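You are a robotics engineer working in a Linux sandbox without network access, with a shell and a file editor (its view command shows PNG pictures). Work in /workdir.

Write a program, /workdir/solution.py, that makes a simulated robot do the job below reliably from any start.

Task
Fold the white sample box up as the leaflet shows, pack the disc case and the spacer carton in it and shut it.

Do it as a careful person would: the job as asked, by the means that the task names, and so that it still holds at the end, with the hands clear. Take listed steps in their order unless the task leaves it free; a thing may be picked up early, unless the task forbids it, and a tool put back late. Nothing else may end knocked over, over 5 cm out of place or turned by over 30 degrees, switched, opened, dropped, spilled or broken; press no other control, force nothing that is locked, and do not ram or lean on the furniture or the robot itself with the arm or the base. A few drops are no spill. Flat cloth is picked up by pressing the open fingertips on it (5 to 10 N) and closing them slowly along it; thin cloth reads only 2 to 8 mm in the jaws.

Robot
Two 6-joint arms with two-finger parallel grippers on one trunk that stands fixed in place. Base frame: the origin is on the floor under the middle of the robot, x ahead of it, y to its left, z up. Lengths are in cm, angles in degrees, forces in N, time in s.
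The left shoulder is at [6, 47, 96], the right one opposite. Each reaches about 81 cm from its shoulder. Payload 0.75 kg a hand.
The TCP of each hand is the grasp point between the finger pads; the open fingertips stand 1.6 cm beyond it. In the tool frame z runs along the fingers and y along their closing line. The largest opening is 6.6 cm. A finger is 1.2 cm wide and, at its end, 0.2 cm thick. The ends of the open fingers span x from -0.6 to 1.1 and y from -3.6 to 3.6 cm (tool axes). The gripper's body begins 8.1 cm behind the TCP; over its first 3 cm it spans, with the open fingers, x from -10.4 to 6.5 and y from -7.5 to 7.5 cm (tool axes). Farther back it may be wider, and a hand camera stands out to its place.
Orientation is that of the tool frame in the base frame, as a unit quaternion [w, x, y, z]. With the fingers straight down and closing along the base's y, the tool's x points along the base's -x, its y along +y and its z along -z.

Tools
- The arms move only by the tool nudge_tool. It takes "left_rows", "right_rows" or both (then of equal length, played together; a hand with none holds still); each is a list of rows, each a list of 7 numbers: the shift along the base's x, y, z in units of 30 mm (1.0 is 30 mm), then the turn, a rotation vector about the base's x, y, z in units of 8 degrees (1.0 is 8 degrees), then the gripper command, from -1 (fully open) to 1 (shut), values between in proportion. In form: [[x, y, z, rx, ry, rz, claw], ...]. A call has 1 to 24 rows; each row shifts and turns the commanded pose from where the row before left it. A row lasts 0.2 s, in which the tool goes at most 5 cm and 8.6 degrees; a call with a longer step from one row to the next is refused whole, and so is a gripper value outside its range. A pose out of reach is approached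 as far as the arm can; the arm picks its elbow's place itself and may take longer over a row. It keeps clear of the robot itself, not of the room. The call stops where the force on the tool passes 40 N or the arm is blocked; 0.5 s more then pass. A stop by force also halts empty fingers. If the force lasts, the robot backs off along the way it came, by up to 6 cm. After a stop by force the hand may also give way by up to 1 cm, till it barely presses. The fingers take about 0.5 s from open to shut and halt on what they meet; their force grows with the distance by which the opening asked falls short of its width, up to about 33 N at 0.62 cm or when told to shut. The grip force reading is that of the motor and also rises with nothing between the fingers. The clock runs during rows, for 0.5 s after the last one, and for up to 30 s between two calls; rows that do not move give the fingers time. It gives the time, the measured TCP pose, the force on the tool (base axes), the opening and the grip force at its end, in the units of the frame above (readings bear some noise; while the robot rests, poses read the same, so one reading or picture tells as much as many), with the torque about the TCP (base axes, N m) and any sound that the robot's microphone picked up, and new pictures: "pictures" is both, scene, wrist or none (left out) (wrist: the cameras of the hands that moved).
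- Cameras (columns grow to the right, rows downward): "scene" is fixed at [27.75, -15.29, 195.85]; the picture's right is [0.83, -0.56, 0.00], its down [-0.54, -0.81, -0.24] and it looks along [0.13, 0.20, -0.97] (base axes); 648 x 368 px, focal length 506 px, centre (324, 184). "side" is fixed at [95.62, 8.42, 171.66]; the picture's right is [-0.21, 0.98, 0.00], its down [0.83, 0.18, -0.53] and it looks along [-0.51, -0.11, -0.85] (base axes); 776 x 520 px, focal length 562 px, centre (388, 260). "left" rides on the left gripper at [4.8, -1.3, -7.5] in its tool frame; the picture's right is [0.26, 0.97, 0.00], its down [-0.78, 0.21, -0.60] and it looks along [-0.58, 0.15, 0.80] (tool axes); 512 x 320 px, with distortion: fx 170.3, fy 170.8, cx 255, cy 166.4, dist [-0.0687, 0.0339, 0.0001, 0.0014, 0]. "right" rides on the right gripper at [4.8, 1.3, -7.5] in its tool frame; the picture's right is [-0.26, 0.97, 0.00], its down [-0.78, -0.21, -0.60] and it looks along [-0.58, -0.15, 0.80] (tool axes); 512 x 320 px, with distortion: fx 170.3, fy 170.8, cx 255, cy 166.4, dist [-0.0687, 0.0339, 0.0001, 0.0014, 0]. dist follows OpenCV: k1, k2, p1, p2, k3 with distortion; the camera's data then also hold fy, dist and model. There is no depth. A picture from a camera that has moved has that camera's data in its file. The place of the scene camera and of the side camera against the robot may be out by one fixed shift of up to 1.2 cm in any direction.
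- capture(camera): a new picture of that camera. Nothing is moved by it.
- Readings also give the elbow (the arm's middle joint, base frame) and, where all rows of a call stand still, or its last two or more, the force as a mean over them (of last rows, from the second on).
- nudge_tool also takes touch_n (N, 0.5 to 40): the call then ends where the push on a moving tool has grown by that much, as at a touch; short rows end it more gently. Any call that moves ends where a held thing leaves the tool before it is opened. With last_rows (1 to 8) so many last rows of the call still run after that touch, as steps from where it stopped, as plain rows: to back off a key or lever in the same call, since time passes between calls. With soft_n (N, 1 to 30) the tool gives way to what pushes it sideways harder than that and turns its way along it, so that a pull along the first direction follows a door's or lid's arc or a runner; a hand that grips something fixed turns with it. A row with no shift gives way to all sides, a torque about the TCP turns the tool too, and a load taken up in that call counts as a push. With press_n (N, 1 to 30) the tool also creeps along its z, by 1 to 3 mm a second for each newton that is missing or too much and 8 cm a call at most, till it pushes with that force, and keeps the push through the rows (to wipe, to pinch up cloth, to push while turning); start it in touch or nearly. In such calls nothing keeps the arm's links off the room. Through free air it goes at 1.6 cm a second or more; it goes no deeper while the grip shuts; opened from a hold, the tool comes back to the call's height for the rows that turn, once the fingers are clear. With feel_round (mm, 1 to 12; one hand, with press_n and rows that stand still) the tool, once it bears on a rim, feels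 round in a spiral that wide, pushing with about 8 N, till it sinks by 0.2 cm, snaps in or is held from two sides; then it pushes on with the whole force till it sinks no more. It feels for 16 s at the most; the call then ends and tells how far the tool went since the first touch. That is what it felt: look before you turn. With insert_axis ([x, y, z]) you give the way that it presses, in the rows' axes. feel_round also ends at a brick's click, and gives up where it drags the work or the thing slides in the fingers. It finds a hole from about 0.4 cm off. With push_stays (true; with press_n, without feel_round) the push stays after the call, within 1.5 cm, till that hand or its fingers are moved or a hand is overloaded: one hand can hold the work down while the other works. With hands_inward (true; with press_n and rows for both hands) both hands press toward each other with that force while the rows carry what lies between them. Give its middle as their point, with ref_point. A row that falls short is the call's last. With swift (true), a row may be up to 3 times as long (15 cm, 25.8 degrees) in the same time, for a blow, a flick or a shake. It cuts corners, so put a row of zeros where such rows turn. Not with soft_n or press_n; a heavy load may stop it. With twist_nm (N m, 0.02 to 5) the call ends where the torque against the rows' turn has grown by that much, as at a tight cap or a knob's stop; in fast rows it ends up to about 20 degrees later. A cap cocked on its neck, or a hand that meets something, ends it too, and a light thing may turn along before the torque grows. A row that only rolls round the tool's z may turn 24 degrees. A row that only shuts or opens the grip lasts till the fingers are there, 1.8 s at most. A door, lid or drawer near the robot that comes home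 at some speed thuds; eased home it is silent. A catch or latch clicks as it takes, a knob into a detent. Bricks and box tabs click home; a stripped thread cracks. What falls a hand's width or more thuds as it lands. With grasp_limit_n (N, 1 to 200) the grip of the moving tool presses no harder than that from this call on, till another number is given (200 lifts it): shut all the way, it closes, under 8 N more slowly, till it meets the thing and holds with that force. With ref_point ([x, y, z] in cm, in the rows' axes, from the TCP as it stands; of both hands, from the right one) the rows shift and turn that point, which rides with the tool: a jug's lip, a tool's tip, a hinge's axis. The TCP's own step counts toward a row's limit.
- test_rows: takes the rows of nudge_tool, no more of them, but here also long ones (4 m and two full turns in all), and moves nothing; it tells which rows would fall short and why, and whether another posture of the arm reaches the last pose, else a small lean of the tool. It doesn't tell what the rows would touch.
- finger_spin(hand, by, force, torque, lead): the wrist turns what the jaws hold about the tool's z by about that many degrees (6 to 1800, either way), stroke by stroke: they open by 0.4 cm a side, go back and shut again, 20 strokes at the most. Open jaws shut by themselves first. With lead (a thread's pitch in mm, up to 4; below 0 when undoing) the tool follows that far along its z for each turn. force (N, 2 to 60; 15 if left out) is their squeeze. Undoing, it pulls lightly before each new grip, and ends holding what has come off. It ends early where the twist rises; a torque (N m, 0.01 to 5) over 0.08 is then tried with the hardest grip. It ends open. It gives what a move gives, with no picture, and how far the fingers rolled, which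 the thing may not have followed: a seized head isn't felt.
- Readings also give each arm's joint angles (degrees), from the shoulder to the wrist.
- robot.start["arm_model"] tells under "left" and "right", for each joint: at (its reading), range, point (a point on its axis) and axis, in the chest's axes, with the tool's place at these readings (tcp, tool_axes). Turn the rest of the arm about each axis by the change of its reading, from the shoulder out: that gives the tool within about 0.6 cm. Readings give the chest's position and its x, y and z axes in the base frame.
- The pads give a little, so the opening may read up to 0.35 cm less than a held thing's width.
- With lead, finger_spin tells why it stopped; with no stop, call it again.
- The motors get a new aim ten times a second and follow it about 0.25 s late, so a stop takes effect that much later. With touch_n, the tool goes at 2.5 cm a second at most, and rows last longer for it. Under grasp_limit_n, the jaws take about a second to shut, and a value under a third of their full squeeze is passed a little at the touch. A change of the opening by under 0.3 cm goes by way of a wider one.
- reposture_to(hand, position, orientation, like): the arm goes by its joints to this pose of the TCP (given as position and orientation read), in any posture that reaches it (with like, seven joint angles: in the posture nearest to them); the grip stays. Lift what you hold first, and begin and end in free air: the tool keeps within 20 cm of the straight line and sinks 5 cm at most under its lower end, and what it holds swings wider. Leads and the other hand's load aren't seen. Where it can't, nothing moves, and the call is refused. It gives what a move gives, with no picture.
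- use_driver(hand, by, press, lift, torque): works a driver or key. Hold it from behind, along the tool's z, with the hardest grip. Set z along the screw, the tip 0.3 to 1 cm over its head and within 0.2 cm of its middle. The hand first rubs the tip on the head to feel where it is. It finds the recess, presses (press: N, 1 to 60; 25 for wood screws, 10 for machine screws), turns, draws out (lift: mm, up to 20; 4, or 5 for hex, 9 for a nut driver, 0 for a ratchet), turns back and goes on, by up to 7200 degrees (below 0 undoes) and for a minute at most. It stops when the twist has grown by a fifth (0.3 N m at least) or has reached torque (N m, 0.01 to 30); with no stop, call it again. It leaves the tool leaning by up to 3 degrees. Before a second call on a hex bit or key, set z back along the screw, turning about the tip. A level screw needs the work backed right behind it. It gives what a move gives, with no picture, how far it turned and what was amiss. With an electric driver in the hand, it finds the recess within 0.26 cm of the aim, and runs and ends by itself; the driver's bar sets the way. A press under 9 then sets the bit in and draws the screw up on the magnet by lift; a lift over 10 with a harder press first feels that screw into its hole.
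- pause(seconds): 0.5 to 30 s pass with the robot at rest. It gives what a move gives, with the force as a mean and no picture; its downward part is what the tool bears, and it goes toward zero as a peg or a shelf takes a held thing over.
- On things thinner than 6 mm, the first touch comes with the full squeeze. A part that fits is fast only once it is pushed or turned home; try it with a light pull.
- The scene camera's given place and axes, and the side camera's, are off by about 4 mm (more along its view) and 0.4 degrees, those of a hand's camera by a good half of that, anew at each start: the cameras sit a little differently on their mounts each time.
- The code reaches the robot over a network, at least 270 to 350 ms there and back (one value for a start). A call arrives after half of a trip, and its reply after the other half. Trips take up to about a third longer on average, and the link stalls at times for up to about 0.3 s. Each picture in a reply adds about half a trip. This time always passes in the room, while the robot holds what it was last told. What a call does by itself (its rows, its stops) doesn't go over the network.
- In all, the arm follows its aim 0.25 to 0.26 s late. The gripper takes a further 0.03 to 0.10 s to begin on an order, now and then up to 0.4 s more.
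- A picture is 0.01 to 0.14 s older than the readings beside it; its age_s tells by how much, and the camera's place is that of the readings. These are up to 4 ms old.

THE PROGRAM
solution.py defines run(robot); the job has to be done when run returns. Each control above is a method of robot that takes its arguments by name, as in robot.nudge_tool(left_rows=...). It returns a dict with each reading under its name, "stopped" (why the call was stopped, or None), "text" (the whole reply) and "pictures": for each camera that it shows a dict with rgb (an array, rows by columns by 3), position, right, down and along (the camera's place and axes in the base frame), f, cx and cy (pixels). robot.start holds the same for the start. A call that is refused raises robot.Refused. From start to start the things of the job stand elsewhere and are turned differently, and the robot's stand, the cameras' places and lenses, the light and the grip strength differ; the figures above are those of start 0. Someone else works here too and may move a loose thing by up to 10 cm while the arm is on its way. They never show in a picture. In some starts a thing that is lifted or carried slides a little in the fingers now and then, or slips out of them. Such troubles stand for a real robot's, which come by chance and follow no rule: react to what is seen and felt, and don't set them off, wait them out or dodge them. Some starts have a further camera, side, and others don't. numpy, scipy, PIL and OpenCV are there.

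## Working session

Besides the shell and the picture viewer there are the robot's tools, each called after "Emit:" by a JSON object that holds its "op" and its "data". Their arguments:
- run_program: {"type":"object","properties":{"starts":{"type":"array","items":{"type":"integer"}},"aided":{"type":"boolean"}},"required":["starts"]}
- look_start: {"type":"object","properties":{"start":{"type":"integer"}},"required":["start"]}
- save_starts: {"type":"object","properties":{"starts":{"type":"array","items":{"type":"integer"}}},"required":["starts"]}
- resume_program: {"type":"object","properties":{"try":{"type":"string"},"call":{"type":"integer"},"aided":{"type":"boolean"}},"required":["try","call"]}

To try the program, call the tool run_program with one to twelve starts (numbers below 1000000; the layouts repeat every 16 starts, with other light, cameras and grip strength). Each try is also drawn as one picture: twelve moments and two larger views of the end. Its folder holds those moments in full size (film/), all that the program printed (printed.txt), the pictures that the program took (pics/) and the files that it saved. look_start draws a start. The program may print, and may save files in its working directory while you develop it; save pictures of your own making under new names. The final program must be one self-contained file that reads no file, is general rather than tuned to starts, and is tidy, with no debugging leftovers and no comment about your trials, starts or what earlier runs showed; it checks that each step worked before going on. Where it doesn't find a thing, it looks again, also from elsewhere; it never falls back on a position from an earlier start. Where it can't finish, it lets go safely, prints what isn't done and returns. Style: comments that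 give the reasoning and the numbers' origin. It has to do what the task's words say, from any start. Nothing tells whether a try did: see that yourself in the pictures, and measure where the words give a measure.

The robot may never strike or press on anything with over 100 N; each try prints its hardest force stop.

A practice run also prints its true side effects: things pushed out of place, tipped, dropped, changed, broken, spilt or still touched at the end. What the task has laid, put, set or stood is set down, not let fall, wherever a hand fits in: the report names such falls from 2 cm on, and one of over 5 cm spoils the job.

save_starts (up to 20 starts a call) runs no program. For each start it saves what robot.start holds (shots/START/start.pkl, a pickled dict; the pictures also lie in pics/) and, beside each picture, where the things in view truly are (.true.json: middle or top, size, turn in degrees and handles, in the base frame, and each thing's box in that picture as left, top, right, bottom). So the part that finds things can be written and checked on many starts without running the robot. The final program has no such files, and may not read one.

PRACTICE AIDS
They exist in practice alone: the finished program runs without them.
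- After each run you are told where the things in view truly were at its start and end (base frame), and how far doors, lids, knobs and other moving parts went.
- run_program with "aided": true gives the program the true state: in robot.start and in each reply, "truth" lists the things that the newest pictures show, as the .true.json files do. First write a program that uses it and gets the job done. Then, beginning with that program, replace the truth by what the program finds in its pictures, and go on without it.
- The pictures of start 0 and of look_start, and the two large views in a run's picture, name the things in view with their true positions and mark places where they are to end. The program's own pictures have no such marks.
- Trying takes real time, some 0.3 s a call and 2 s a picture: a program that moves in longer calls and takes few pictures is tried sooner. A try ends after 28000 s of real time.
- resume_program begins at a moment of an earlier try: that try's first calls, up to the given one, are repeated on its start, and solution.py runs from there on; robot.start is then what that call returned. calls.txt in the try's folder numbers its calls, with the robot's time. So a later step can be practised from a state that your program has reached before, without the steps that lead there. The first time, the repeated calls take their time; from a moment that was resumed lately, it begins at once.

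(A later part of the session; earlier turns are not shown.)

```bash
cd /workdir; sed -n 560,1020p /tmp/final.py
```

```text
        shown = np.choose(MARK_SORT, (True, bent > 0.4, (bent < 0.1) & (facing > 0) & (scale > 3.5)))
        keep = np.flatnonzero(usable & shown & view.shows(uv) & ((X - view.p) @ view.R[:, 2] > 2) & (scale > 0.7))
        margin = out[keep] * np.minimum(2.5 / scale[keep], 1.5)[:, None]
        within, beside = ((first_hit(placed, view.p, X[keep] + s * margin)[1] - 1) * distance[keep] for s in (-0.6, 1))
        sort = MARK_SORT[keep]
        brown = (sort == CUT) & (((view.pixels(X - 2 * rim) - uv) * normal).sum(1)[keep] > 0.9)       # px of cut face in sight
        free = (within > -0.3) & np.isfinite(within) & (beside > np.where(brown, -0.3, vec(0.6, 1e9, -0.3)[sort]))
        keep, kind = keep[free], np.where(sort == LINE, 2, np.isfinite(beside) & ~brown)[free]
        return X[keep], uv[keep], normal[keep], MARK_PANEL[keep], scale[keep], kind

    def gradients(self, view, twists, placed, X, uv, normal, panel):
        """How far each state moves each point across its edge, in px."""
        g = np.stack([((view.pixels(X + 0.01 * e) - uv) * normal).sum(1) / 0.01 for e in np.eye(3)], 1)
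        lever = np.hstack([cross(X, g), g])
        J = -lever @ twists.T
        J[:, :3] += g
        J[:, 3] += lever @ np.r_[EZ, cross(self.x[:3], EZ)]
        for name in HINGES:
            _, hinge, out, _ = PANELS[name]
            R, t = placed[name]
            axis = R @ cross(out, EZ)
            moved = np.isin(panel, [i for i, other in enumerate(NAMES) if name in chain(other)])
            J[:, self.index(name)] = moved * (lever @ np.r_[axis, cross(R @ hinge + t, axis)])
        return J

    def profiles(self, view, uv, normal, scale, kind, radius):
        """How clearly (1: well) each mark shows at each offset across it, out to radius px."""
        offsets = np.arange(-radius - 6, radius + 6.1, self.STEP)
        grid = uv[:, None] + normal[:, None] * offsets[:, None]
        along = normal[:, None, ::-1] * [1, -1]
        shade = sum(view.sample(view.blue, grid + k * along) for k in (-1.5, 0, 1.5)) / 3
        level = cv2.dilate(shade, np.ones((1, 13))) + 0.1 * view.white
        slope = -np.gradient(shade, self.STEP, axis=1) / level
        # Against wood the board is brighter by half or more; against board only shading differs.
        strength = np.where(kind[:, None] == 0, np.maximum(slope, 0) / 0.09, np.abs(slope) / 0.04)
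        for i in np.flatnonzero(kind == 2):     # a crease is 0.5 cm wide and about a tenth darker
            width = np.clip(0.17 * scale[i], 1, 3) / self.STEP
            strength[i] = np.maximum(gaussian_filter1d(shade[i], width, order=2), 0) * width ** 2 / level[i] / 0.02
        dark = (view.sample(view.dark, grid, 0) > 0) & (kind[:, None] < 2)
        strength[dark | ~view.shows(grid, 1)] = 0
        return offsets[12:-12], strength[:, 12:-12]

    def search(self, J, offsets, strength, root, prior):
        """The shift of the state, within its uncertainty, that lays most points on edges."""
        U, size, Vt = np.linalg.svd(J @ root, full_matrices=False)
        n = max(1, min(8, int((size > 0.5 * len(J) ** 0.5).sum())))
        moves, best = U[:, :n] * size[:n], np.zeros(n)
        rows = np.arange(len(J))
        for scale in (1.3, 0.6, 0.3, 0.15):
            blur = max(1.0, 0.22 * scale * size[0] / len(J) ** 0.5) / self.STEP
            field = cv2.dilate(np.minimum(strength, 1), np.ones((1, int(blur) | 1)))
            field = cv2.GaussianBlur(field, (2 * int(2 * blur) + 1, 1), blur)
            tries = best + scale * self.rng.standard_normal((1200, n))
            tries[0] = best
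            at = np.rint((tries @ moves.T - offsets[0]) / self.STEP).astype(int).clip(0, len(offsets) - 1)
            score = field[rows, at].sum(1) - 0.3 * ((tries + Vt[:n] @ prior) ** 2).sum(1)
            best = tries[score.argmax()]
        return Vt[:n].T @ best

    def find_fingers(self, view):
        """Tells where a hand's camera sits, from the outline of the open fingers in its picture."""
        arm, part = self.arms[view.name], self.at[view.name]
        if np.trace(self.P[part, part][:3, :3]) < 0.07 ** 2:
            return
        self.aim(view)
        p, R = arm.pose()
        X, along, core = (a @ R.T for a in FINGER_OUTLINE)
        X, shift = X + p, np.zeros(3)
        image = cv2.GaussianBlur(view.rgb.max(2), (0, 0), 0.6)
        for radius in (10, 7, 4, 2.5, 2):
            uv = view.pixels(X - view.R @ shift)
            normal = (view.pixels(X - view.R @ shift + 0.05 * along) - uv)[:, ::-1] * [1, -1]
            normal *= (np.sign(((uv - view.pixels(core + p - view.R @ shift)) * normal).sum(1))
                       / np.linalg.norm(normal, axis=1))[:, None]
            offsets = np.arange(-radius, radius + 0.1, 0.25)
            slope = np.gradient(view.sample(image, uv[:, None] + normal[:, None] * offsets[:, None], 3), axis=1)
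            miss, found = offsets[slope.argmax(1)], slope.max(1) > 0.02 * view.white
            J = np.stack([((view.pixels(X - view.R @ (shift + 0.01 * e)) - uv) * normal).sum(1) / 0.01 for e in np.eye(3)], 1)
            step = np.zeros(3)
            for _ in range(4):
                weight = found / (1 + ((miss - J @ step) / (radius / 5)) ** 2)
                H = J.T @ (J * weight[:, None]) + 4 * np.eye(3)
                step = np.linalg.solve(H, J.T @ (weight * miss))
            shift += step
        if (found & (np.abs(miss - J @ step) < 0.7)).mean() > 0.8:
            rows = np.eye(len(self.x))[part][:3]
            gain = self.P @ rows.T @ np.linalg.inv(rows @ self.P @ rows.T + np.linalg.inv(H) + 0.02 ** 2 * np.eye(3))
            self.x += gain @ shift
            self.P -= gain @ rows @ self.P
            self.publish()

    def update(self, view):
        """Fits the model to a picture. A fit that finds too few marks changes nothing."""
        if view.name in HANDS:
            self.age(view.name, 0.15)
        start = self.x.copy()
        values, vectors = np.linalg.eigh(self.P)
        root = vectors * np.sqrt(np.maximum(values, 0))
        z = np.zeros(len(start))        # the change of the state, in standard deviations
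        for radius in (None, None, 6, 4, 3, 2.5):
            twists, placed = self.aim(view), self.placed()
            X, uv, normal, panel, scale, kind = self.outline(view, placed)
            if len(X) < 15:
                found = np.zeros(0, bool)
                break
            J = self.gradients(view, twists, placed, X, uv, normal, panel)
            A = J @ root
            if radius is None:
                spread = np.linalg.norm(A, axis=1).mean()
                if spread > 1.2:
                    offsets, strength = self.profiles(view, uv, normal, scale, kind, int(min(70, 4 * spread + 4)))
                    z = z + self.search(J, offsets, strength, root, z)
            else:
                offsets, strength = self.profiles(view, uv, normal, scale, kind, radius)
                rows = np.arange(len(X))
                peak = (strength * np.exp(-0.5 * (offsets / radius) ** 2)).argmax(1).clip(1, len(offsets) - 2)
                for _ in range(2):
                    peak = (peak - 1 + strength[rows[:, None], peak[:, None] + [-1, 0, 1]].argmax(1)).clip(1, len(offsets) - 2)
                a, b, c = (strength[rows, peak + k] for k in (-1, 0, 1))
                found = (b > 0.35) & (b >= a) & (b >= c) & (a > 0) & (c > 0)
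                miss = offsets[peak] + self.STEP * 0.5 * (a - c) / np.minimum(a - 2 * b + c, -1e-9) * found
                step = np.zeros(len(z))
                for _ in range(5):
                    # Neighbouring points share their errors, so each counts as 1 px uncertain.
                    weight = found * np.minimum(b, 1) * np.where(kind == 0, 1, 0.4) / (1 + ((miss - A @ step) / (radius / 4)) ** 2)
                    H = A.T @ (A * weight[:, None]) + np.eye(len(z))
                    step = np.linalg.solve(H, A.T @ (weight * miss) - z)
                z = z + step
                found &= np.abs(miss - A @ step) < 1.2
            self.x = start + root @ z
            self.publish()
        clear = view.sample(view.dark, uv, 0) == 0
        self.share, self.count = found.sum() / max(1, clear.sum()), found.sum()
        if self.count < 20 or self.share < 0.45:
            self.x, self.share, self.merit = start, 0.0, -np.inf
            self.publish()
        else:
            self.P = root @ np.linalg.solve(H, root.T)
            self.merit = (found - 0.5 * clear)[kind < 2].sum()      # lines would favour flat hinges
        self.aim(view)

    def support(self, view, hinge, angle):
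        """How well the edges that a hinge carries show where they would be at this angle."""
        _, uv, normal, panel, scale, kind = self.outline(view, self.placed({hinge: angle}))
        part = np.isin(panel, [i for i, name in enumerate(NAMES) if hinge in chain(name)]) & (view.sample(view.dark, uv, 0) == 0)
        if not part.any():
            return 0.0
        offsets, strength = self.profiles(view, uv[part], normal[part], scale[part], kind[part], 6)
        return ((np.minimum(strength, 1) * np.exp(-0.5 * (offsets / 5) ** 2)).max(1) - 0.4).sum()

    def best_case(self, view, cases, bonus):
        """Fits a picture with each of several cases, given as hinge: (guess, spread), and keeps
        the one that explains most, with what bonus adds for it. Returns that case."""
        before, fits = (self.x, self.P), []
        for case in cases:
            self.x, self.P = (a.copy() for a in before)
            for hinge, guess in case.items():
                self.expect(hinge, *guess)
            self.update(view)
            fits.append((self.merit + bonus(), self.x, self.P, self.share, self.count, case))
        _, self.x, self.P, self.share, self.count, case = max(fits, key=lambda fit: fit[0])
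        self.publish()
        self.aim(view)
        return case

    def scan(self, view, guesses):
        """Fits a picture with guesses for some hinges. A fit only finds edges near where they are
        expected, and a flap may have slipped from the finger, so each hinge's other angles are
        searched for rivals."""
        def likely():
            return -2.5 * sum(np.log(1 + ((self.angles()[hinge] - guess) / spread) ** 2) for hinge, (guess, spread) in guesses.items())

        before = self.x, self.P
        case = self.best_case(view, [guesses], likely)
        for hinge in guesses:
            now, angles = self.angles()[hinge], np.arange(-60 if hinge in EARS else 0, 125, 3)
            scores = np.array([self.support(view, hinge, angle) for angle in angles])
            peaks = (scores == maximum_filter1d(scores, 5)) & (np.abs(angles - now) > 4) & (scores > max(2, self.support(view, hinge, now) / 2))
            if peaks.any():
                self.x, self.P = before
                rivals = angles[peaks][np.argsort(-scores[peaks])[:3]]
                case = self.best_case(view, [case] + [{**case, hinge: (angle, 3)} for angle in rivals], likely)

# ---------------------------------------------------------------- moving

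class Rig:
    """Both arms, the cameras and the tracker."""

    def __init__(self, robot):
        self.robot = robot
        self.arms = {hand: Arm(hand, robot.start) for hand in HANDS}
        self.tracker = Tracker(self.arms)
        self.reply = robot.start
        self.clicks = 0

    def call(self, control, **arguments):
        self.reply = reply = getattr(self.robot, control)(**arguments)
        self.clicks += sum(line.count("click") for line in reply["text"].splitlines() if line.startswith("heard"))
        for hand, arm in self.arms.items():
            arm.read(reply)
            self.tracker.age(hand)
            if reply["stopped"]:
                arm.knows = "nothing"

    def resend(self, hand):
        """Gives a hand its aim anew. Rows are relative, and a stop puts the aims of both hands
        back to where the hands then are, which is known only to about a centimetre."""
        arm = self.arms[hand]
        p, R = arm.aim[:2]
        x, y, z, w = Rotation.from_matrix(R).as_quat().tolist()
        try:
            self.call("reposture_to", hand=hand, position=(p - R @ TIP).tolist(), orientation=[w, x, y, z],
                      like=np.insert(np.degrees(arm.q), 2, 0).tolist())
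            arm.knows = "aim" if not self.reply["stopped"] else "nothing"
        except self.robot.Refused:      # too near the other arm; rows can still lead away from there
            if arm.knows == "nothing":
                arm.aim, arm.knows = arm.fk(arm.q)[:2], "roughly"

    def aims(self, hand, way, step=2.0):
        """Aims along waypoints (place, axes, opening, load); None keeps a value as it is."""
        arm, aims = self.arms[hand], []
        for point in way:
            now = (*arm.target(), arm.opening, arm.load)
            p, R, opening, load = (b if a is None else a for a, b in zip([*point] + [None] * 4, now))
            spin = rotvec(R @ now[1].T)
            n = int(max(np.linalg.norm(p - now[0]) / step, np.degrees(np.linalg.norm(spin)) / min(7, 3.5 * step))) + 1
            for s in np.arange(1, n + 1) / n:
                q, _, spare = arm.ik(now[0] + s * (p - now[0]), turn(s * spin) @ now[1])
                q = arm.goal + (q - arm.error - arm.goal + np.pi) % (2 * np.pi) - np.pi
                if spare < 0:
                    raise Stopped("a pose is out of the %s arm's reach" % hand)
                aims.append(arm.lead_to(q, now[2] + s * (opening - now[2]), now[3] + s * (load - now[3])))
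        return aims + arm.lead_to_rest()

    def play(self, hand, aims, **options):
        """Sends aims as rows. Fingers that fold a flap touch and leave it as if they had lost a
        held thing; that stop is passed over unless the hand is carrying something."""
        arm = self.arms[hand]
        while aims:
            for each in HANDS * 3:      # a resend can itself be stopped, which undoes the other one
                if self.arms[each].knows != "aim":
                    self.resend(each)
            legs = [rows_between(*pair) for pair in zip([arm.aim] + aims, aims[:24])]
            ends = np.cumsum([len(leg) for leg in legs])
            n = np.searchsorted(ends, 24, "right")
            self.call("nudge_tool", **{hand + "_rows": sum(legs[:n], [])}, **options)
            stop = self.reply["stopped"]
            if stop:
                if len(arm.held) or "left the tool" not in stop:
                    arm.stay()
                    raise Stopped(stop)
                row = re.search(r"row (\d+)", stop)
                n = np.clip(np.searchsorted(ends, int(row[1]) if row else 24) + 1, 1, n)
            if "out of reach" in self.reply["text"]:
                arm.knows = "nothing"
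            arm.aim, aims = aims[n - 1], aims[n:]
            if len(arm.held) and not arm.grips():
                arm.stay()
                raise Stopped("the %s hand has lost what it held" % hand)

    def move(self, hand, *way, step=2.0, **options):
        self.play(hand, self.aims(hand, way, step), **options)

    def withdraw(self, hand, opening=None):
        """Opens a hand a little and takes it out of the work from wherever it has stopped. The
        lower fingertip stays in its place meanwhile, as it may stand on something."""
        arm = self.arms[hand]
        (p, R), arm.opening, arm.twist = arm.pose(), arm.gap, np.zeros(3)
        opening = min(OPEN, arm.gap + 1) if opening is None else opening
        p = p + 0.3 * EZ + R[:, 1] * np.clip(4 * R[2, 1], -1, 1) * (opening - arm.gap) / 2
        self.move(hand, (p, R, opening, 0 * EZ), (), (p + 2 * EZ - 2 * R[:, 2],), (p + 5.5 * EZ - 2 * R[:, 2],), step=1.2)

    def settle(self, hand, p=None, R=None, within=0.13):
        """Brings a hand in free air to rest at its target."""
        arm = self.arms[hand]
        p0, R0 = arm.target()
        p, R = p0 if p is None else p, R0 if R is None else R
        if np.linalg.norm(p - p0) > 0.02 or np.linalg.norm(R - R0) > 0.002:
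            self.move(hand, (p, R))
        for _ in range(3):
            if np.linalg.norm(arm.pose()[0] - p) < within:
                break
            arm.learn()
            arm.goal = arm.q.copy()
            self.move(hand, (p, R))
        if np.linalg.norm(arm.pose()[0] - p) > 0.6:     # more than friction explains: the aim is not what it is believed to be
            arm.knows, arm.trim = "nothing", 0 * arm.trim

    def picture(self, camera):
        view = View(camera, self.robot.capture(camera=camera)["pictures"][camera])
        self.tracker.hide(view)
        return view

    def look(self, camera, guesses=None):
        view = self.picture(camera)
        if camera in HANDS and self.arms[camera].gap > OPEN - 0.05 and not self.arms[camera].load.any():
            self.tracker.find_fingers(view)
        self.tracker.scan(view, guesses or {})
        return view


# ---------------------------------------------------------------- planning

def between(a, b):
    """The least clearance between two arms, each given as the centres of its balls. The robot
    itself keeps 1.7 cm more round a forearm, as test_rows tells."""
    radii = RADII + 1.7 * (np.arange(len(RADII)) >= IS_BODY.stop)
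    distance = np.linalg.norm(a[..., :, None, :] - b[..., None, :, :], axis=-1)
    return (distance - radii[:, None] - radii).min((-1, -2))


class Solid:
    """A convex obstacle, as the planes (normal, offset) that bound it in its own frame."""

    def __init__(self, planes, centre=np.zeros(3), axes=np.eye(3)):
        planes = np.array(planes, float)
        planes /= np.linalg.norm(planes[:, :3], axis=1)[:, None]
        self.normals = planes[:, :3] @ axes.T
        self.offsets = planes[:, 3] + self.normals @ centre

    @classmethod
    def block(cls, size, centre, axes=np.eye(3)):
        return cls([(*(s * e), half) for e, half in zip(np.eye(3), vec(*size) / 2) for s in (1, -1)], centre, axes)

    def distance(self, points):
        return (points @ self.normals.T - self.offsets).max(-1)


# The robot's own platform, which carries the arms, and the beam and the column under it.
TRUNK = {"platform": Solid.block((60, 140, 8), vec(-10, 0, 88)), "beam": Solid.block((56, 140, 6.7), vec(-12, 0, 80.65)),
         "column": Solid.block((22, 22, 84), vec(0, 0, 42))}


class Role:
    """The ways in which one hand could do its part of a step.

    Each way is a cost, its settings, and the poses (place, axes, opening) that it passes in the
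    box frame. Ways on which the gripper would meet the table or a standing panel are dropped.
    beside tells for a helping hand which poses of the other hand and of its own may coincide. A
    hand that presses down, on the flat blank or at its last pose, needs the table under it. At
    that pose the arm also keeps off the points in swept, through which the other hand takes the lid.
    The points in raised, through which the hand takes its own flap, have to be free as well.
    """

    def __init__(self, ways, angles, beside=np.s_[::2, -1:], hands=HANDS, presses=False, swept=(), raised=()):
        self.beside, self.hands, self.swept, self.raised = beside, hands, swept, raised
        p, R, gap = (np.array([[pose[i] for pose in poses] for _, _, poses in ways]) for i in range(3))
        balls, walls = hand_balls(p, R, gap), standing(angles)[::2]
        body, radii = balls[:, :, IS_BODY], RADII[IS_BODY]
        keep = np.flatnonzero((body[..., 2] - radii).min((1, 2)) > 0.6)
        keep = [i for i in keep if not len(walls) or (cdist(body[i].reshape(-1, 3), walls).min(1)
                                                      .reshape(-1, len(radii)) > radii + 0.3).all()]
        self.p, self.R, self.balls = p[keep], R[keep], balls[keep]
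        self.pressed = self.p[..., 2] < 0.5
        self.pressed[:, -1] |= presses
        self.cost = np.array([ways[i][0] for i in keep], float)
        self.settings = [ways[i][1] for i in keep]


class Planner(Rig):
    """Chooses hands and postures, and takes the hands there without meeting anything."""

    def __init__(self, robot):
        super().__init__(robot)
        self.solids = dict(TRUNK)
        self.table = None       # the part of its top that has been seen, as a Solid
        self.doubt = 0          # blurs the costs, so that a step that keeps stopping is tried in other ways

    def clearance(self, balls, radii=RADII, ignore=()):
        return np.min([(solid.distance(balls) - radii).min(-1) for name, solid in self.solids.items() if name not in ignore], 0)

    def options(self, hand, role, box, least, ignore):
        """The ways that this hand can take with the box at that place: index, cost and balls."""
        arm, (B, c) = self.arms[hand], box
        q, elbow, reach = arm.ik(role.p @ B.T + c, B @ role.R)
        q = q - arm.error
        # The aim of a pressing shoulder leads by 0.05 radians; a straight wrist is singular.
        low, high = np.maximum(arm.limits[:, 0] + 0.12, [-9, -9, -9, -9, 0.3, -9]), arm.limits[:, 1] - [0.12, 0.05, 0.12, 0.12, 0.12, 0.12]
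        # What is to spare, in cm.
        spare = np.minimum(reach - 0.7, (np.minimum(q - low, high - q) * [12, 24, 12, 12, 12, 12]).min(-1)).min(-1)
        index = np.flatnonzero((hand in role.hands) & (spare > least) & (np.abs(np.diff(q, axis=1)).max((1, 2), initial=0) < 2))
        balls = arm_balls(role.balls[index] @ B.T + c, elbow[index])
        spare = np.minimum(spare[index], self.clearance(balls, ignore=ignore).min(-1, initial=99) - 0.8)
        # A press that leans by 20 degrees still has to meet the table, or it tips the box over the edge.
        over = -self.table.distance(balls[:, :, [0, 3]]).min(-1) - 0.36 * role.p[index, :, 2]
        spare = np.minimum(spare, np.where(role.pressed[index], over, 99).min(-1, initial=99))
        if len(role.raised):
            spare = np.minimum(spare, self.clearance(role.raised @ B.T + c, 0))
        if len(role.swept) and len(index):
            rest = balls[:, -1, IS_BODY.start:]
            apart = cdist(rest.reshape(-1, 3), role.swept @ B.T + c).min(1).reshape(rest.shape[:2])
            spare = np.minimum(spare, (apart - RADII[IS_BODY.start:]).min(1) - 1)
        cost = role.cost[index] + 3 * np.exp(-spare / 2) + 0.2 * np.abs(q[index, :, 3]).mean(1)
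        cost += self.doubt * self.tracker.rng.random(len(cost))
        order = [i for i in np.argsort(cost) if spare[i] > least]
        return index[order], cost[order], balls[order]

    def plan(self, roles, box=None, least=0.0, ignore=()):
        """The cheapest (hand, settings) for each role, or None. One hand takes the first role. The
        other one takes the rest, and keeps still at each one's last pose while the first works."""
        box, found = box or self.tracker.box(), []
        for worker, helper in (HANDS, HANDS[::-1]):
            index, cost, balls = self.options(worker, roles[0], box, least, ignore)
            helps = [self.options(helper, role, box, least, ignore) for role in roles[1:] if len(index)]
            for i in range(min(len(index), 12 if helps else 1) if all(len(h[0]) for h in helps) else 0):
                total, chosen = cost[i], [(worker, roles[0].settings[index[i]])]
                for role, (index2, cost2, balls2) in zip(roles[1:], helps):
                    apart = between(balls[i, role.beside[0], None], balls2[:60, None, role.beside[1]]).min((1, 2))
                    costs = np.where(apart > 1.5, cost2[:60] + 3 * np.exp(1 - apart / 2), np.inf)
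                    total += costs.min()
                    chosen.append((helper, role.settings[index2[costs.argmin()]]))
                if total < np.inf:
                    found.append((total, chosen))
        return min(found, key=lambda f: f[0])[1] if found else None

    def world(self, p=None, R=None, opening=None, load=None):
        """A waypoint given in the box frame, in the base frame."""
        B, c = self.tracker.box()
        return (None if p is None else c + B @ p, None if R is None else B @ R, opening, None if load is None else B @ load)

    def local(self, hand):
        B, c = self.tracker.box()
        p, R = self.arms[hand].pose()
        return (p - c) @ B, B.T @ R

    def go(self, hand, *way, **options):
        self.move(hand, *(self.world(*point) for point in way), **options)

    def room(self, hand, route):
        """Along a route of postures, the clearance from solids, other arm, table and box."""
        arm, other = self.arms[hand], self.arms[HANDS[hand == "left"]]
        p, R = arm.links(route + arm.error)[:2]
        balls = arm.balls(route)
        points = np.concatenate([balls, p[:, None] + arm.held @ R.transpose(0, 2, 1)], 1)
        radii = np.r_[RADII, np.zeros(len(arm.held))]
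        B, c = self.tracker.box()
        walls = cdist(((points - c) @ B).reshape(-1, 3), self.walls).min(1, initial=99).reshape(points.shape[:2])
        return np.array([self.clearance(points, radii), between(balls, other.balls(other.q)) - 1.5,
                         (points[..., 2] - radii).min(1) - TABLE - 1.5, (walls - radii).min(1)])

    def travel(self, hand, p, R, opening=None):
        """Goes to a pose by the joints. Routes by way of two more postures are tried, shortest
        first, for one that passes everything by 2.5 cm, or near its ends by as much as they do."""
        arm = self.arms[hand]
        if arm.load.any():
            self.withdraw(hand)
        goal, _, reach = arm.ik(p, R)
        if reach < 0:
            raise Stopped("a pose is out of the %s arm's reach" % hand)
        first, goal = arm.goal, goal - arm.error
        self.walls = standing(self.tracker.angles())[::2]
        ends = self.room(hand, np.array([first, goal])) - 0.4
        rng = self.tracker.rng
        lifts = [(0, 0), (0.06, 0), (0.12, 0), (0.25, 0), (0.45, 0.2), (0.7, 0.4), (0.5, 0.7), (1, 0.8)]
        detours = [np.tile(vec(0, -lift, tuck, 0, 0, 0), (2, 1)) for lift, tuck in lifts]
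        detours += [size * (vec(0, -0.6, 0.3, 0, 0, 0) + vec(0.4, 0.3, 0.4, 0.3, 0.3, 0) * rng.standard_normal((2, 6)))
                    for size in np.linspace(0.2, 1.2, 250)]
        least = np.inf
        for detour in detours:
            corners = [first, first + detour[0], goal + detour[1], goal]
            route = np.vstack([np.linspace(a, b, int(np.abs(b - a).max() / 0.09) + 2)[1:]
```

```bash
cd /workdir; sed -n 1020,1340p /tmp/final.py
```

```text
            route = np.vstack([np.linspace(a, b, int(np.abs(b - a).max() / 0.09) + 2)[1:]
                               for a, b in zip(corners, corners[1:]) if np.abs(b - a).max() > 0] or [goal])
            beyond = np.maximum(arm.limits[:, 0] - route, route - arm.limits[:, 1]).max()
            wanted = np.minimum(*(ends[:, [i]] + 5 * np.abs(route - q).max(1) for i, q in enumerate((first, goal)))).clip(None, 2.5)
            lack = (wanted - self.room(hand, route)).max(1).clip(0).sum() + 50 * max(0, beyond)
            if lack < least:
                least, best = lack, route
            if not lack:
                break
        if least > 3:
            raise Failed("the %s hand finds no free way" % hand)
        # The fingers shut at once, but open only when they are well away from where they were.
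        opening = arm.opening if opening is None else opening
        openings = np.where(np.arange(len(best)) < len(best) // 2, min(arm.opening, opening), opening)
        self.play(hand, [arm.lead_to(q, gap, np.zeros(3)) for q, gap in zip(best, openings)] + arm.lead_to_rest())

    def park(self, *hands):
        """High beside its own shoulder, a hand is out of the cameras' and the other hand's way."""
        for hand in hands:
            arm = self.arms[hand]
            p = arm.shoulder + vec(21, -8 * np.sign(arm.shoulder[1]), 9)
            if np.linalg.norm(arm.pose()[0] - p) > 3:
                self.travel(hand, p, DOWN, OPEN)

# ---------------------------------------------------------------- the hands' poses at the box

SIDES = ("left side", "right side")
EARS = tuple(f"{side} {end} ear" for end in ("back", "front") for side in ("left", "right"))
LID_FLAPS = ("tuck", "left wing", "right wing")
FRONT, LID = ("front", "top", "inner"), ("back", "lid")
HOVER = 7.0
LID_UP = 82     # how far the back wall and the lid are raised before packing
LID_LOW = 26    # the angle to which the lid's weight then draws them back
HELD = 85       # a side is held at this angle while its ear is folded: past 92 the ear scrapes the blank
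# For each kind of flap: its depth, where along its hinge it has that depth, and how far inside
# the hinge the planted fingertip stands (for the inner wall: on the narrow top of the wall).
EDGES = {"side": (5.11, np.arange(-7, 7.1, 1.75), 1.05), "inner": (4.94, (0,), 0.4),
         "wing": (4.32, np.arange(20.5, 28.6, 2), 1.2), "tuck": (4.31, np.arange(-6, 6.1, 2), 1.2)}


def edge_of(flap):
    return EDGES[flap.split()[-1]]


def straddle(flap, settings, inset, tilt, gap, lift=0.0):
    """The pose with one fingertip planted inset inside a flap's hinge, and the other one a gap
    away toward the flap, raised by the angle tilt."""
    along, lean, flip = settings
    _, hinge, out, _ = PANELS[flap]
    axis = cross(out, EZ)
    planted = hinge * (1 - np.abs(axis)) + along * np.abs(axis) - inset * out + (CARD / 2 + lift) * EZ
    R = rot(axis, tilt) @ rot(out, lean) @ frame(-EZ, flip * out)
    corner = 0.48 * R[:, 0] * -np.sign(R[2, 0]) if lean else 0      # a leaning tip stands on its corner
    return planted + flip * R[:, 1] * gap / 2 - corner, R, gap


def straddle_role(flap, angles):
    _, spots, inset = edge_of(flap)
    stations = (inset, 0, OPEN, HOVER), (inset, 0, OPEN), (inset, 20, 6), (inset, 40, 5), (5.5, 0, OPEN), (5.5, 42, 4), (4, 42, 3)
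    raised = np.vstack([standing({flap: angle}) for angle in (50, 90)])
    return Role([(0.1 * abs(along - np.mean(spots)) + 0.025 * lean ** 2, s, [straddle(flap, s, *at) for at in stations])
                 for along in spots for lean in (0, -8, 8, -15, 15) for flip in (1, -1) for s in [(along, lean, flip)]],
                angles, raised=raised[raised[:, 2] > 3])


def pinch_pose(settings, angles, lift=0.0):
    """The fingers on both faces of an upright flap, 2.2 cm down from its edge."""
    flap, along, lean, flip = settings
    (depth, _, _), (_, hinge, out, _), (M, t) = edge_of(flap), PANELS[flap], fold(angles)[flap]
    axis = np.abs(cross(out, EZ))
    p = M @ (hinge * (1 - axis) + along * axis + (depth - 2.2) * out) + t
    return p + lift * EZ, M @ rot(EZ, lean) @ frame(-out, flip * EZ)


def pinch_role(flaps, angles, held=False):
    """Pinches near the box's middle come first. The tips keep 3 cm off the ends of a flap, and on
    a side so do the leaning fingers where they cross its edge, lest they push an ear open. A side
    that is to be held leans inward by some 5 degrees until then."""
    ways = []
    for flap in flaps:
        middle, far = np.mean(edge_of(flap)[1]), 5.4 if flap in SIDES else 9
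        stations = (({flap: 95}, 5), ({flap: 95}, 0), ({flap: HELD}, 0)) if held else ((angles, 5), (angles, 0))
        for lean in (0, -15, 15, -30, 30, -42, 42):
            slant = 2.2 * np.tan(np.radians(lean)) * PANELS[flap][2][0]
            for off in vec(-2.5, 0, 2.5) if "wing" in flap else vec(-5, -2.5, 0, 2.5, 5):
                for s in [(flap, middle + np.clip(off + slant, -far, far) - slant, lean, flip) for flip in (1, -1)]:
                    poses = [(*pinch_pose(s, *at), 3) for at in stations]
                    ways.append((abs(lean) / 20 + np.linalg.norm(poses[1][0]) / 8, s, poses))
    return Role(ways, angles, presses=held)


def hold_role(spots, gap, angles, swept=(), height=0.0):
    """Both fingertips pressed on the blank, or on what lies on it, at one of the spots (x, y, cost)."""
    ways = []
    for x, y, cost in spots:
        for yaw in range(0, 360, 30):
            for lean in (0, -18, 18, -33, 33):
                R = rot(EZ, yaw) @ rot(EY, lean) @ DOWN
                p = vec(x, y, CARD + height + 0.48 * abs(R[2, 0]))
                fingers = hand_balls(p, R, gap)[:len(FINGERS)]
                if (cdist(fingers, standing(angles)).min(1, initial=9) > FINGERS[:, 3] + 0.5).all():
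                    ways.append((cost + abs(lean) / 30, (p, R, gap), [(p + HOVER * EZ, R, gap), (p, R, gap)]))
    return Role(ways, angles, presses=True, swept=swept)


def against(point, normal, R, top):
    """The pose in which the shut fingers, tips near point, just touch a panel through that point
    from the side that its normal points to. The panel ends at the height top."""
    corners = np.array([(x, y, 0) for x in (-0.48, 0.48) for y in (-0.24, 0.24)]) @ R.T
    flanks = np.array([(x, y, -1) for x in (-0.35, 0.22) for y in (-0.39, 0.39)]) @ R.T
    rims = corners + flanks * ((top - point[2] - corners[:, 2]) / flanks[:, 2]).clip(0)[:, None]
    return point - normal * (np.vstack([corners, rims]) @ normal).min(), R, 0.0


def ear_pose(ear, R, side, angle, lift=0.0):
    """The shut fingers on the outer face of an ear that is folded by angle."""
    M, t = fold({PANELS[ear][0]: side, ear: angle})[ear]
    _, hinge, out, _ = PANELS[ear]
    point, top = (M @ vec(np.sign(hinge[0]) * x, hinge[1] + 3.7 * out[1], 0) + t for x in (12.5, 14.07))
    p, R, gap = against(point, -M[:, 2], R, top[2])
    return p + lift * EZ, R, gap


def ear_role(ear, angles):
    ways = []
    for lean, toward in [(0, 0)] + [(lean, toward) for lean in (15, 28, 38) for toward in range(0, 360, 45)]:
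        for yaw in range(0, 360, 60):
            R = rot(rot(EZ, toward) @ EX, lean) @ rot(EZ, yaw) @ DOWN
            stations = (-60, 4), (-60, 0), (0, 0), (45, 0), (90, 0), (150, 0), (70, 4)
            ways.append((lean / 12, R, [ear_pose(ear, R, HELD, *at) for at in stations]))
    return Role(ways, angles)


def front_pose(settings, u, z, tilt, gap):
    """The outer fingertip u in front of the front wall's hinge at the height z, with the hand
    leaning outward by tilt, so that the inner fingertip is the higher one."""
    along, lean, flip = settings
    R = rot(EX, tilt) @ rot(EY, lean) @ frame(-EZ, flip * EY)
    return vec(along, -9.15 - u, z + 0.48 * abs(R[2, 0])) + flip * R[:, 1] * gap / 2, R, gap


def spoke(radius, angle, side=0.0):
    """A point (u, z) on the front wall's outer face, or side farther out, when it stands at angle."""
    c, s = np.cos(np.radians(angle)), np.sin(np.radians(angle))
    return radius * vec(c, s) + (CARD / 2 + side) * vec(s, -c) + vec(0, CARD / 2)


def front_pinch(settings, angle, lift=0.0):
    """The shut fingers on the standing inner wall, which is a handle on the front wall."""
    tilt = np.radians(0.75 * angle)
    u, z = spoke(5.78, angle, -CARD / 2) + 2.7 * vec(-np.sin(tilt), np.cos(tilt))
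    return front_pose(settings, u, z + lift, -np.degrees(tilt), 0)


def front_lift(settings, angle):
    """The outer finger as a ramp under the front wall. Its face stands at 63 degrees, so up to
    that angle it carries the wall's end, and from there on the fingertip does."""
    u, z = spoke(4.2, angle) if angle > 63 else spoke(5.9, angle) - np.interp(angle, (10, 45), (0.6, 1.7)) * vec(0.45, 0.89)
    return front_pose(settings, u, max(z, 0.35), 32, OPEN)


def front_roll(settings, angle):
    """The outer fingertip on the front wall, and the inner one on the inner wall when that has
    been rolled over by angle (180: home). The two hinges act like one between them. The front
    wall is kept short of upright at first, lest it get between sides that still lean outward."""
    front, lever = np.interp(angle, (130, 165), (84, 90)), np.interp(angle, (110, 150), (3.4, 4.0))
    c, s = np.cos(np.radians(angle)), np.sin(np.radians(angle))
    inner = spoke(5.55, front, -np.interp(angle, (140, 180), (0.35, 0.84))) + lever * vec(-s, c) + CARD / 2 * vec(c, s)
    tilt = np.interp(angle, (75, 85, 110, 130), (32, 27, 14, 0))
    u, z = spoke(inner[1] + (inner[0] - 0.5) * np.tan(np.radians(tilt)), front)
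    gap = (u - inner[0]) / np.cos(np.radians(tilt))
    return front_pose(settings, u, inner[1] - gap * np.sin(np.radians(tilt)), tilt, gap)


def front_settings():
    """Only in the middle can the inner finger pass between the ears."""
    return [(abs(lean) / 8, (0, lean, flip)) for lean in (0, -10, 10, -20, 20) for flip in (1, -1)]


def raise_role(angles):
    return Role([(cost, s, [front_pinch(s, 0, 5), front_pinch(s, 0), front_pinch(s, 20), front_pinch(s, 42)])
                 for cost, s in front_settings()], angles)


def front_role(angles):
    return Role([(cost, s, [front_pose(s, 7, HOVER, 32, OPEN), front_pose(s, 7, 0.4, 32, OPEN), front_lift(s, 45), front_lift(s, 90),
                            front_roll(s, 120), front_roll(s, 180), front_pose(s, 1, HOVER, 0, 3)]) for cost, s in front_settings()], angles)


def latch_role(angles):
    """The shut fingers on the top of the rolled wall, with their flat ends across it."""
    ways = []
    for x in (-7, -5.5, 5.5, 7):
        for lean in (0, 15, 28, 40):
            for across in (0, -15, 15, -28):
                for flip in (1, -1):
                    R = rot(EX, across) @ rot(EY, lean * np.sign(x)) @ frame(-EZ, flip * EX)
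                    p = vec(x, -8.7, 5.39 + 0.24 * abs(R[2, 1]) + 0.3 * abs(R[2, 0]))
                    ways.append((lean / 25 + abs(across) / 15, (p, R), [(p + 4 * EZ, R, 0), (p, R, 0)]))
    return Role(ways, angles, np.s_[-2:-1, :], presses=True)


def lid_angles(total):
    """Lifted by its far end, the lid bends mostly at the foot of the back wall."""
    return {"back": 0.85 * total, "lid": 0.15 * total}


def lid_sweep(angles, states):
    """Points of the lid and its flaps in these states of back wall and lid."""
    points = np.vstack([standing({**angles, "back": back, "lid": lid})[::2] for back, lid in states])
    return points[points[:, 2] > 7]


def lid_pinch(settings, total, lift=0.0):
    """The fingers on a wing of the lid when that has risen by total. The hand follows only part
    of the turn; the wing swivels between the pads."""
    wing, first, last, flip = settings
    M, t = fold({**lid_angles(total), wing: 90})[wing]
    R = rot(EX, first + (last - first) * total / LID_UP) @ frame(-EZ, flip * EX)
    return M @ vec(10.9 * PANELS[wing][2][0], 24.5, CARD / 2) + t + lift * M[:, 0] * PANELS[wing][2][0], R


def lift_role(angles):
    return Role([(abs(first) / 30 + abs(last - 25) / 20, s, [(*lid_pinch(s, *at), 3) for at in ((0, 5), (0, 0), (40, 0), (45, 4), (LID_UP, 0))])
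                 for wing in LID_FLAPS[1:] for first in (0, -15, 15) for last in (15, 25, 35) for flip in (1, -1)
                 for s in [(wing, first, last, flip)]], angles)


def lid_touch(settings, back, lid, along, off=0.0):
    """The shut fingertips on the lid's outer face, so far along from its hinge, or so far off it."""
    x, R = settings
    M, t = fold({"back": back, "lid": lid})["lid"]
    return M @ vec(x, 14.27 + along, -off - np.abs(M[:, 2] @ R) @ (0.48, 0.24, 0)) + t, R, 0.0


def lid_push(settings, total, off=0.0, lift=0.0):
    """The shut fingers behind the lid when that has turned by total, or so far off and above.

    While the lid overhangs, their flank pushes its end. Then their tips slide down to 6 cm from
    its hinge, which brings the back wall upright before the wings enter, and out again."""
    if total >= 88:
        return lid_touch(settings, min(total, 90), max(total - 90, 0), np.interp(total, (90, 104, 114, 128, 143), (14, 9, 6.2, 6.2, 9.5)))
    (x, R), (M, t) = settings, fold({"back": total})["lid"]
    end = M @ vec(x, 31.6, 0) + t
    return against(end - 3 * EZ, EY, R, end[2])[0] + vec(0, off, lift), R, 0.0


def shut_role(angles, bent):
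    """A lid whose hinge has been bent before is pushed at its foot, for which the hand has to lean more."""
    ways = []
    for x in (0, -4):
        for lean in (38, 45) if bent else (22, 32):
            for side in (0, -15):
                for yaw in (0, 90, 180, 270):
                    s = x, rot(EX, -lean) @ rot(EY, side) @ rot(EZ, -yaw) @ DOWN
                    poses = [lid_push(s, *at) for at in ((LID_LOW, 2, 8), (LID_LOW, 2), (60,), (90,), (130,), (150,), (175,))]
                    poses[4:4] = [lid_touch(s, 52, 48, 2)] * bent
                    ways.append((abs(x) / 8 + abs(side) / 15 + bent * lean / 20, s, poses))
    return Role(ways, angles, np.s_[:, -1:])


def view_role():
    """The hand's camera looks at the box from beside it, from higher up than the lid can stand."""
    ways = []
    for around in range(-210, 31, 30):
        for z in (20, 24):
            for yaw in (0, -25, 25):
                pose = vec(0, 8, z) + 18 * rot(EZ, around) @ EX, rot(EZ, around + 180 + yaw) @ DOWN
                ways.append((2 * abs(np.sin(np.radians(around))) + z / 8 + abs(yaw) / 25, pose, [(*pose, OPEN)]))
    return Role(ways, {})


def steady_role(angles):
    """The shut fingers on top of the front wall, with the gripper outside the lid's sweep."""
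    ways = []
    for x in (0, -4, 4):
        for lean in (15, 25, 35):
            for side in (0, -15):
                for yaw in (90, 270):
                    R = rot(EX, lean) @ rot(EY, side) @ rot(EZ, yaw) @ DOWN
                    p = vec(x, -8.9, 5.39 + np.abs(R[2, :2]) @ (0.48, 0.24)) + 0.3 * np.sign(R[1, 0]) * R[:, 0] * [1, 1, 0]
                    ways.append((abs(x) / 8 + abs(side) / 15 + lean / 40, (p, R, 0.0), [(p + HOVER * EZ, R, 0), (p, R, 0)]))
    return Role(ways, angles, presses=True, swept=lid_sweep(angles, [(90, lid) for lid in range(-30, 60, 8)]))


def grasp_pose(settings, lift=0.0):
    """The fingers across a block that lies along x, so far off its middle toward the hand. The hand
    leans about the closing line and rolls only a little, since both pads have to reach down the
    block's sides."""
    (lean, off, roll), spin = settings
    R = rot(EZ, spin) @ rot(EX, roll) @ DOWN @ rot(EY, lean)
    return rot(EZ, spin) @ vec(off * np.sign(lean), 0, 0.75 + np.abs(R[2, :2]) @ (0.48, 1.2) + lift), R


def grasp_role(grips, angles, spot=np.zeros(3), lift=4.0, hands=HANDS):
    return Role([(abs(grip[0]) / 15 + grip[1] / 2 + abs(grip[2]) / 6, s,
                  [(spot + p, R, OPEN) for p, R in (grasp_pose(s, lift), grasp_pose(s))])
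                 for grip in grips for spin in (0, 180) for s in [(grip, spin)]], angles, hands=hands)


def rake_role(size, out):
    """The shut fingers pressed behind the face of a block that looks toward out, and drawn back by
    4.5 cm. If they reach only its top, the block follows about half of that."""
    ways = []
    for lean, toward in [(0, 0)] + [(lean, toward) for lean in (25, 38, 46) for toward in range(0, 360, 15)]:
        for yaw in (90, 270):
            R = rot(EZ, toward) @ rot(EX, lean) @ rot(EZ, yaw) @ DOWN
            edge = (out / 2 + EZ) * size
            for cost, p in ((0, against(edge - 0.5 * EZ, out, R, size[2])[0]), (5, edge - 0.9 * out + 0.48 * abs(R[2, 0]) * EZ)):
                ways.append((cost + lean / 20, (p, R, out), [(p + 3 * EZ, R, OPEN), (p, R, 0.0), (p - 4.5 * out, R, 0.0)]))
    return Role(ways, {})


def make_roles():
    """For each step, what it asks of one hand or of two."""
    angles, roles = dict.fromkeys(SIDES, 90), {}
    for side in SIDES:
        roles[side] = [straddle_role(side, {**angles, side: 0})]
    for ear in EARS:
        roles[ear] = [ear_role(ear, angles), pinch_role([PANELS[ear][0]], angles, True)]
        angles[ear] = 85
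```

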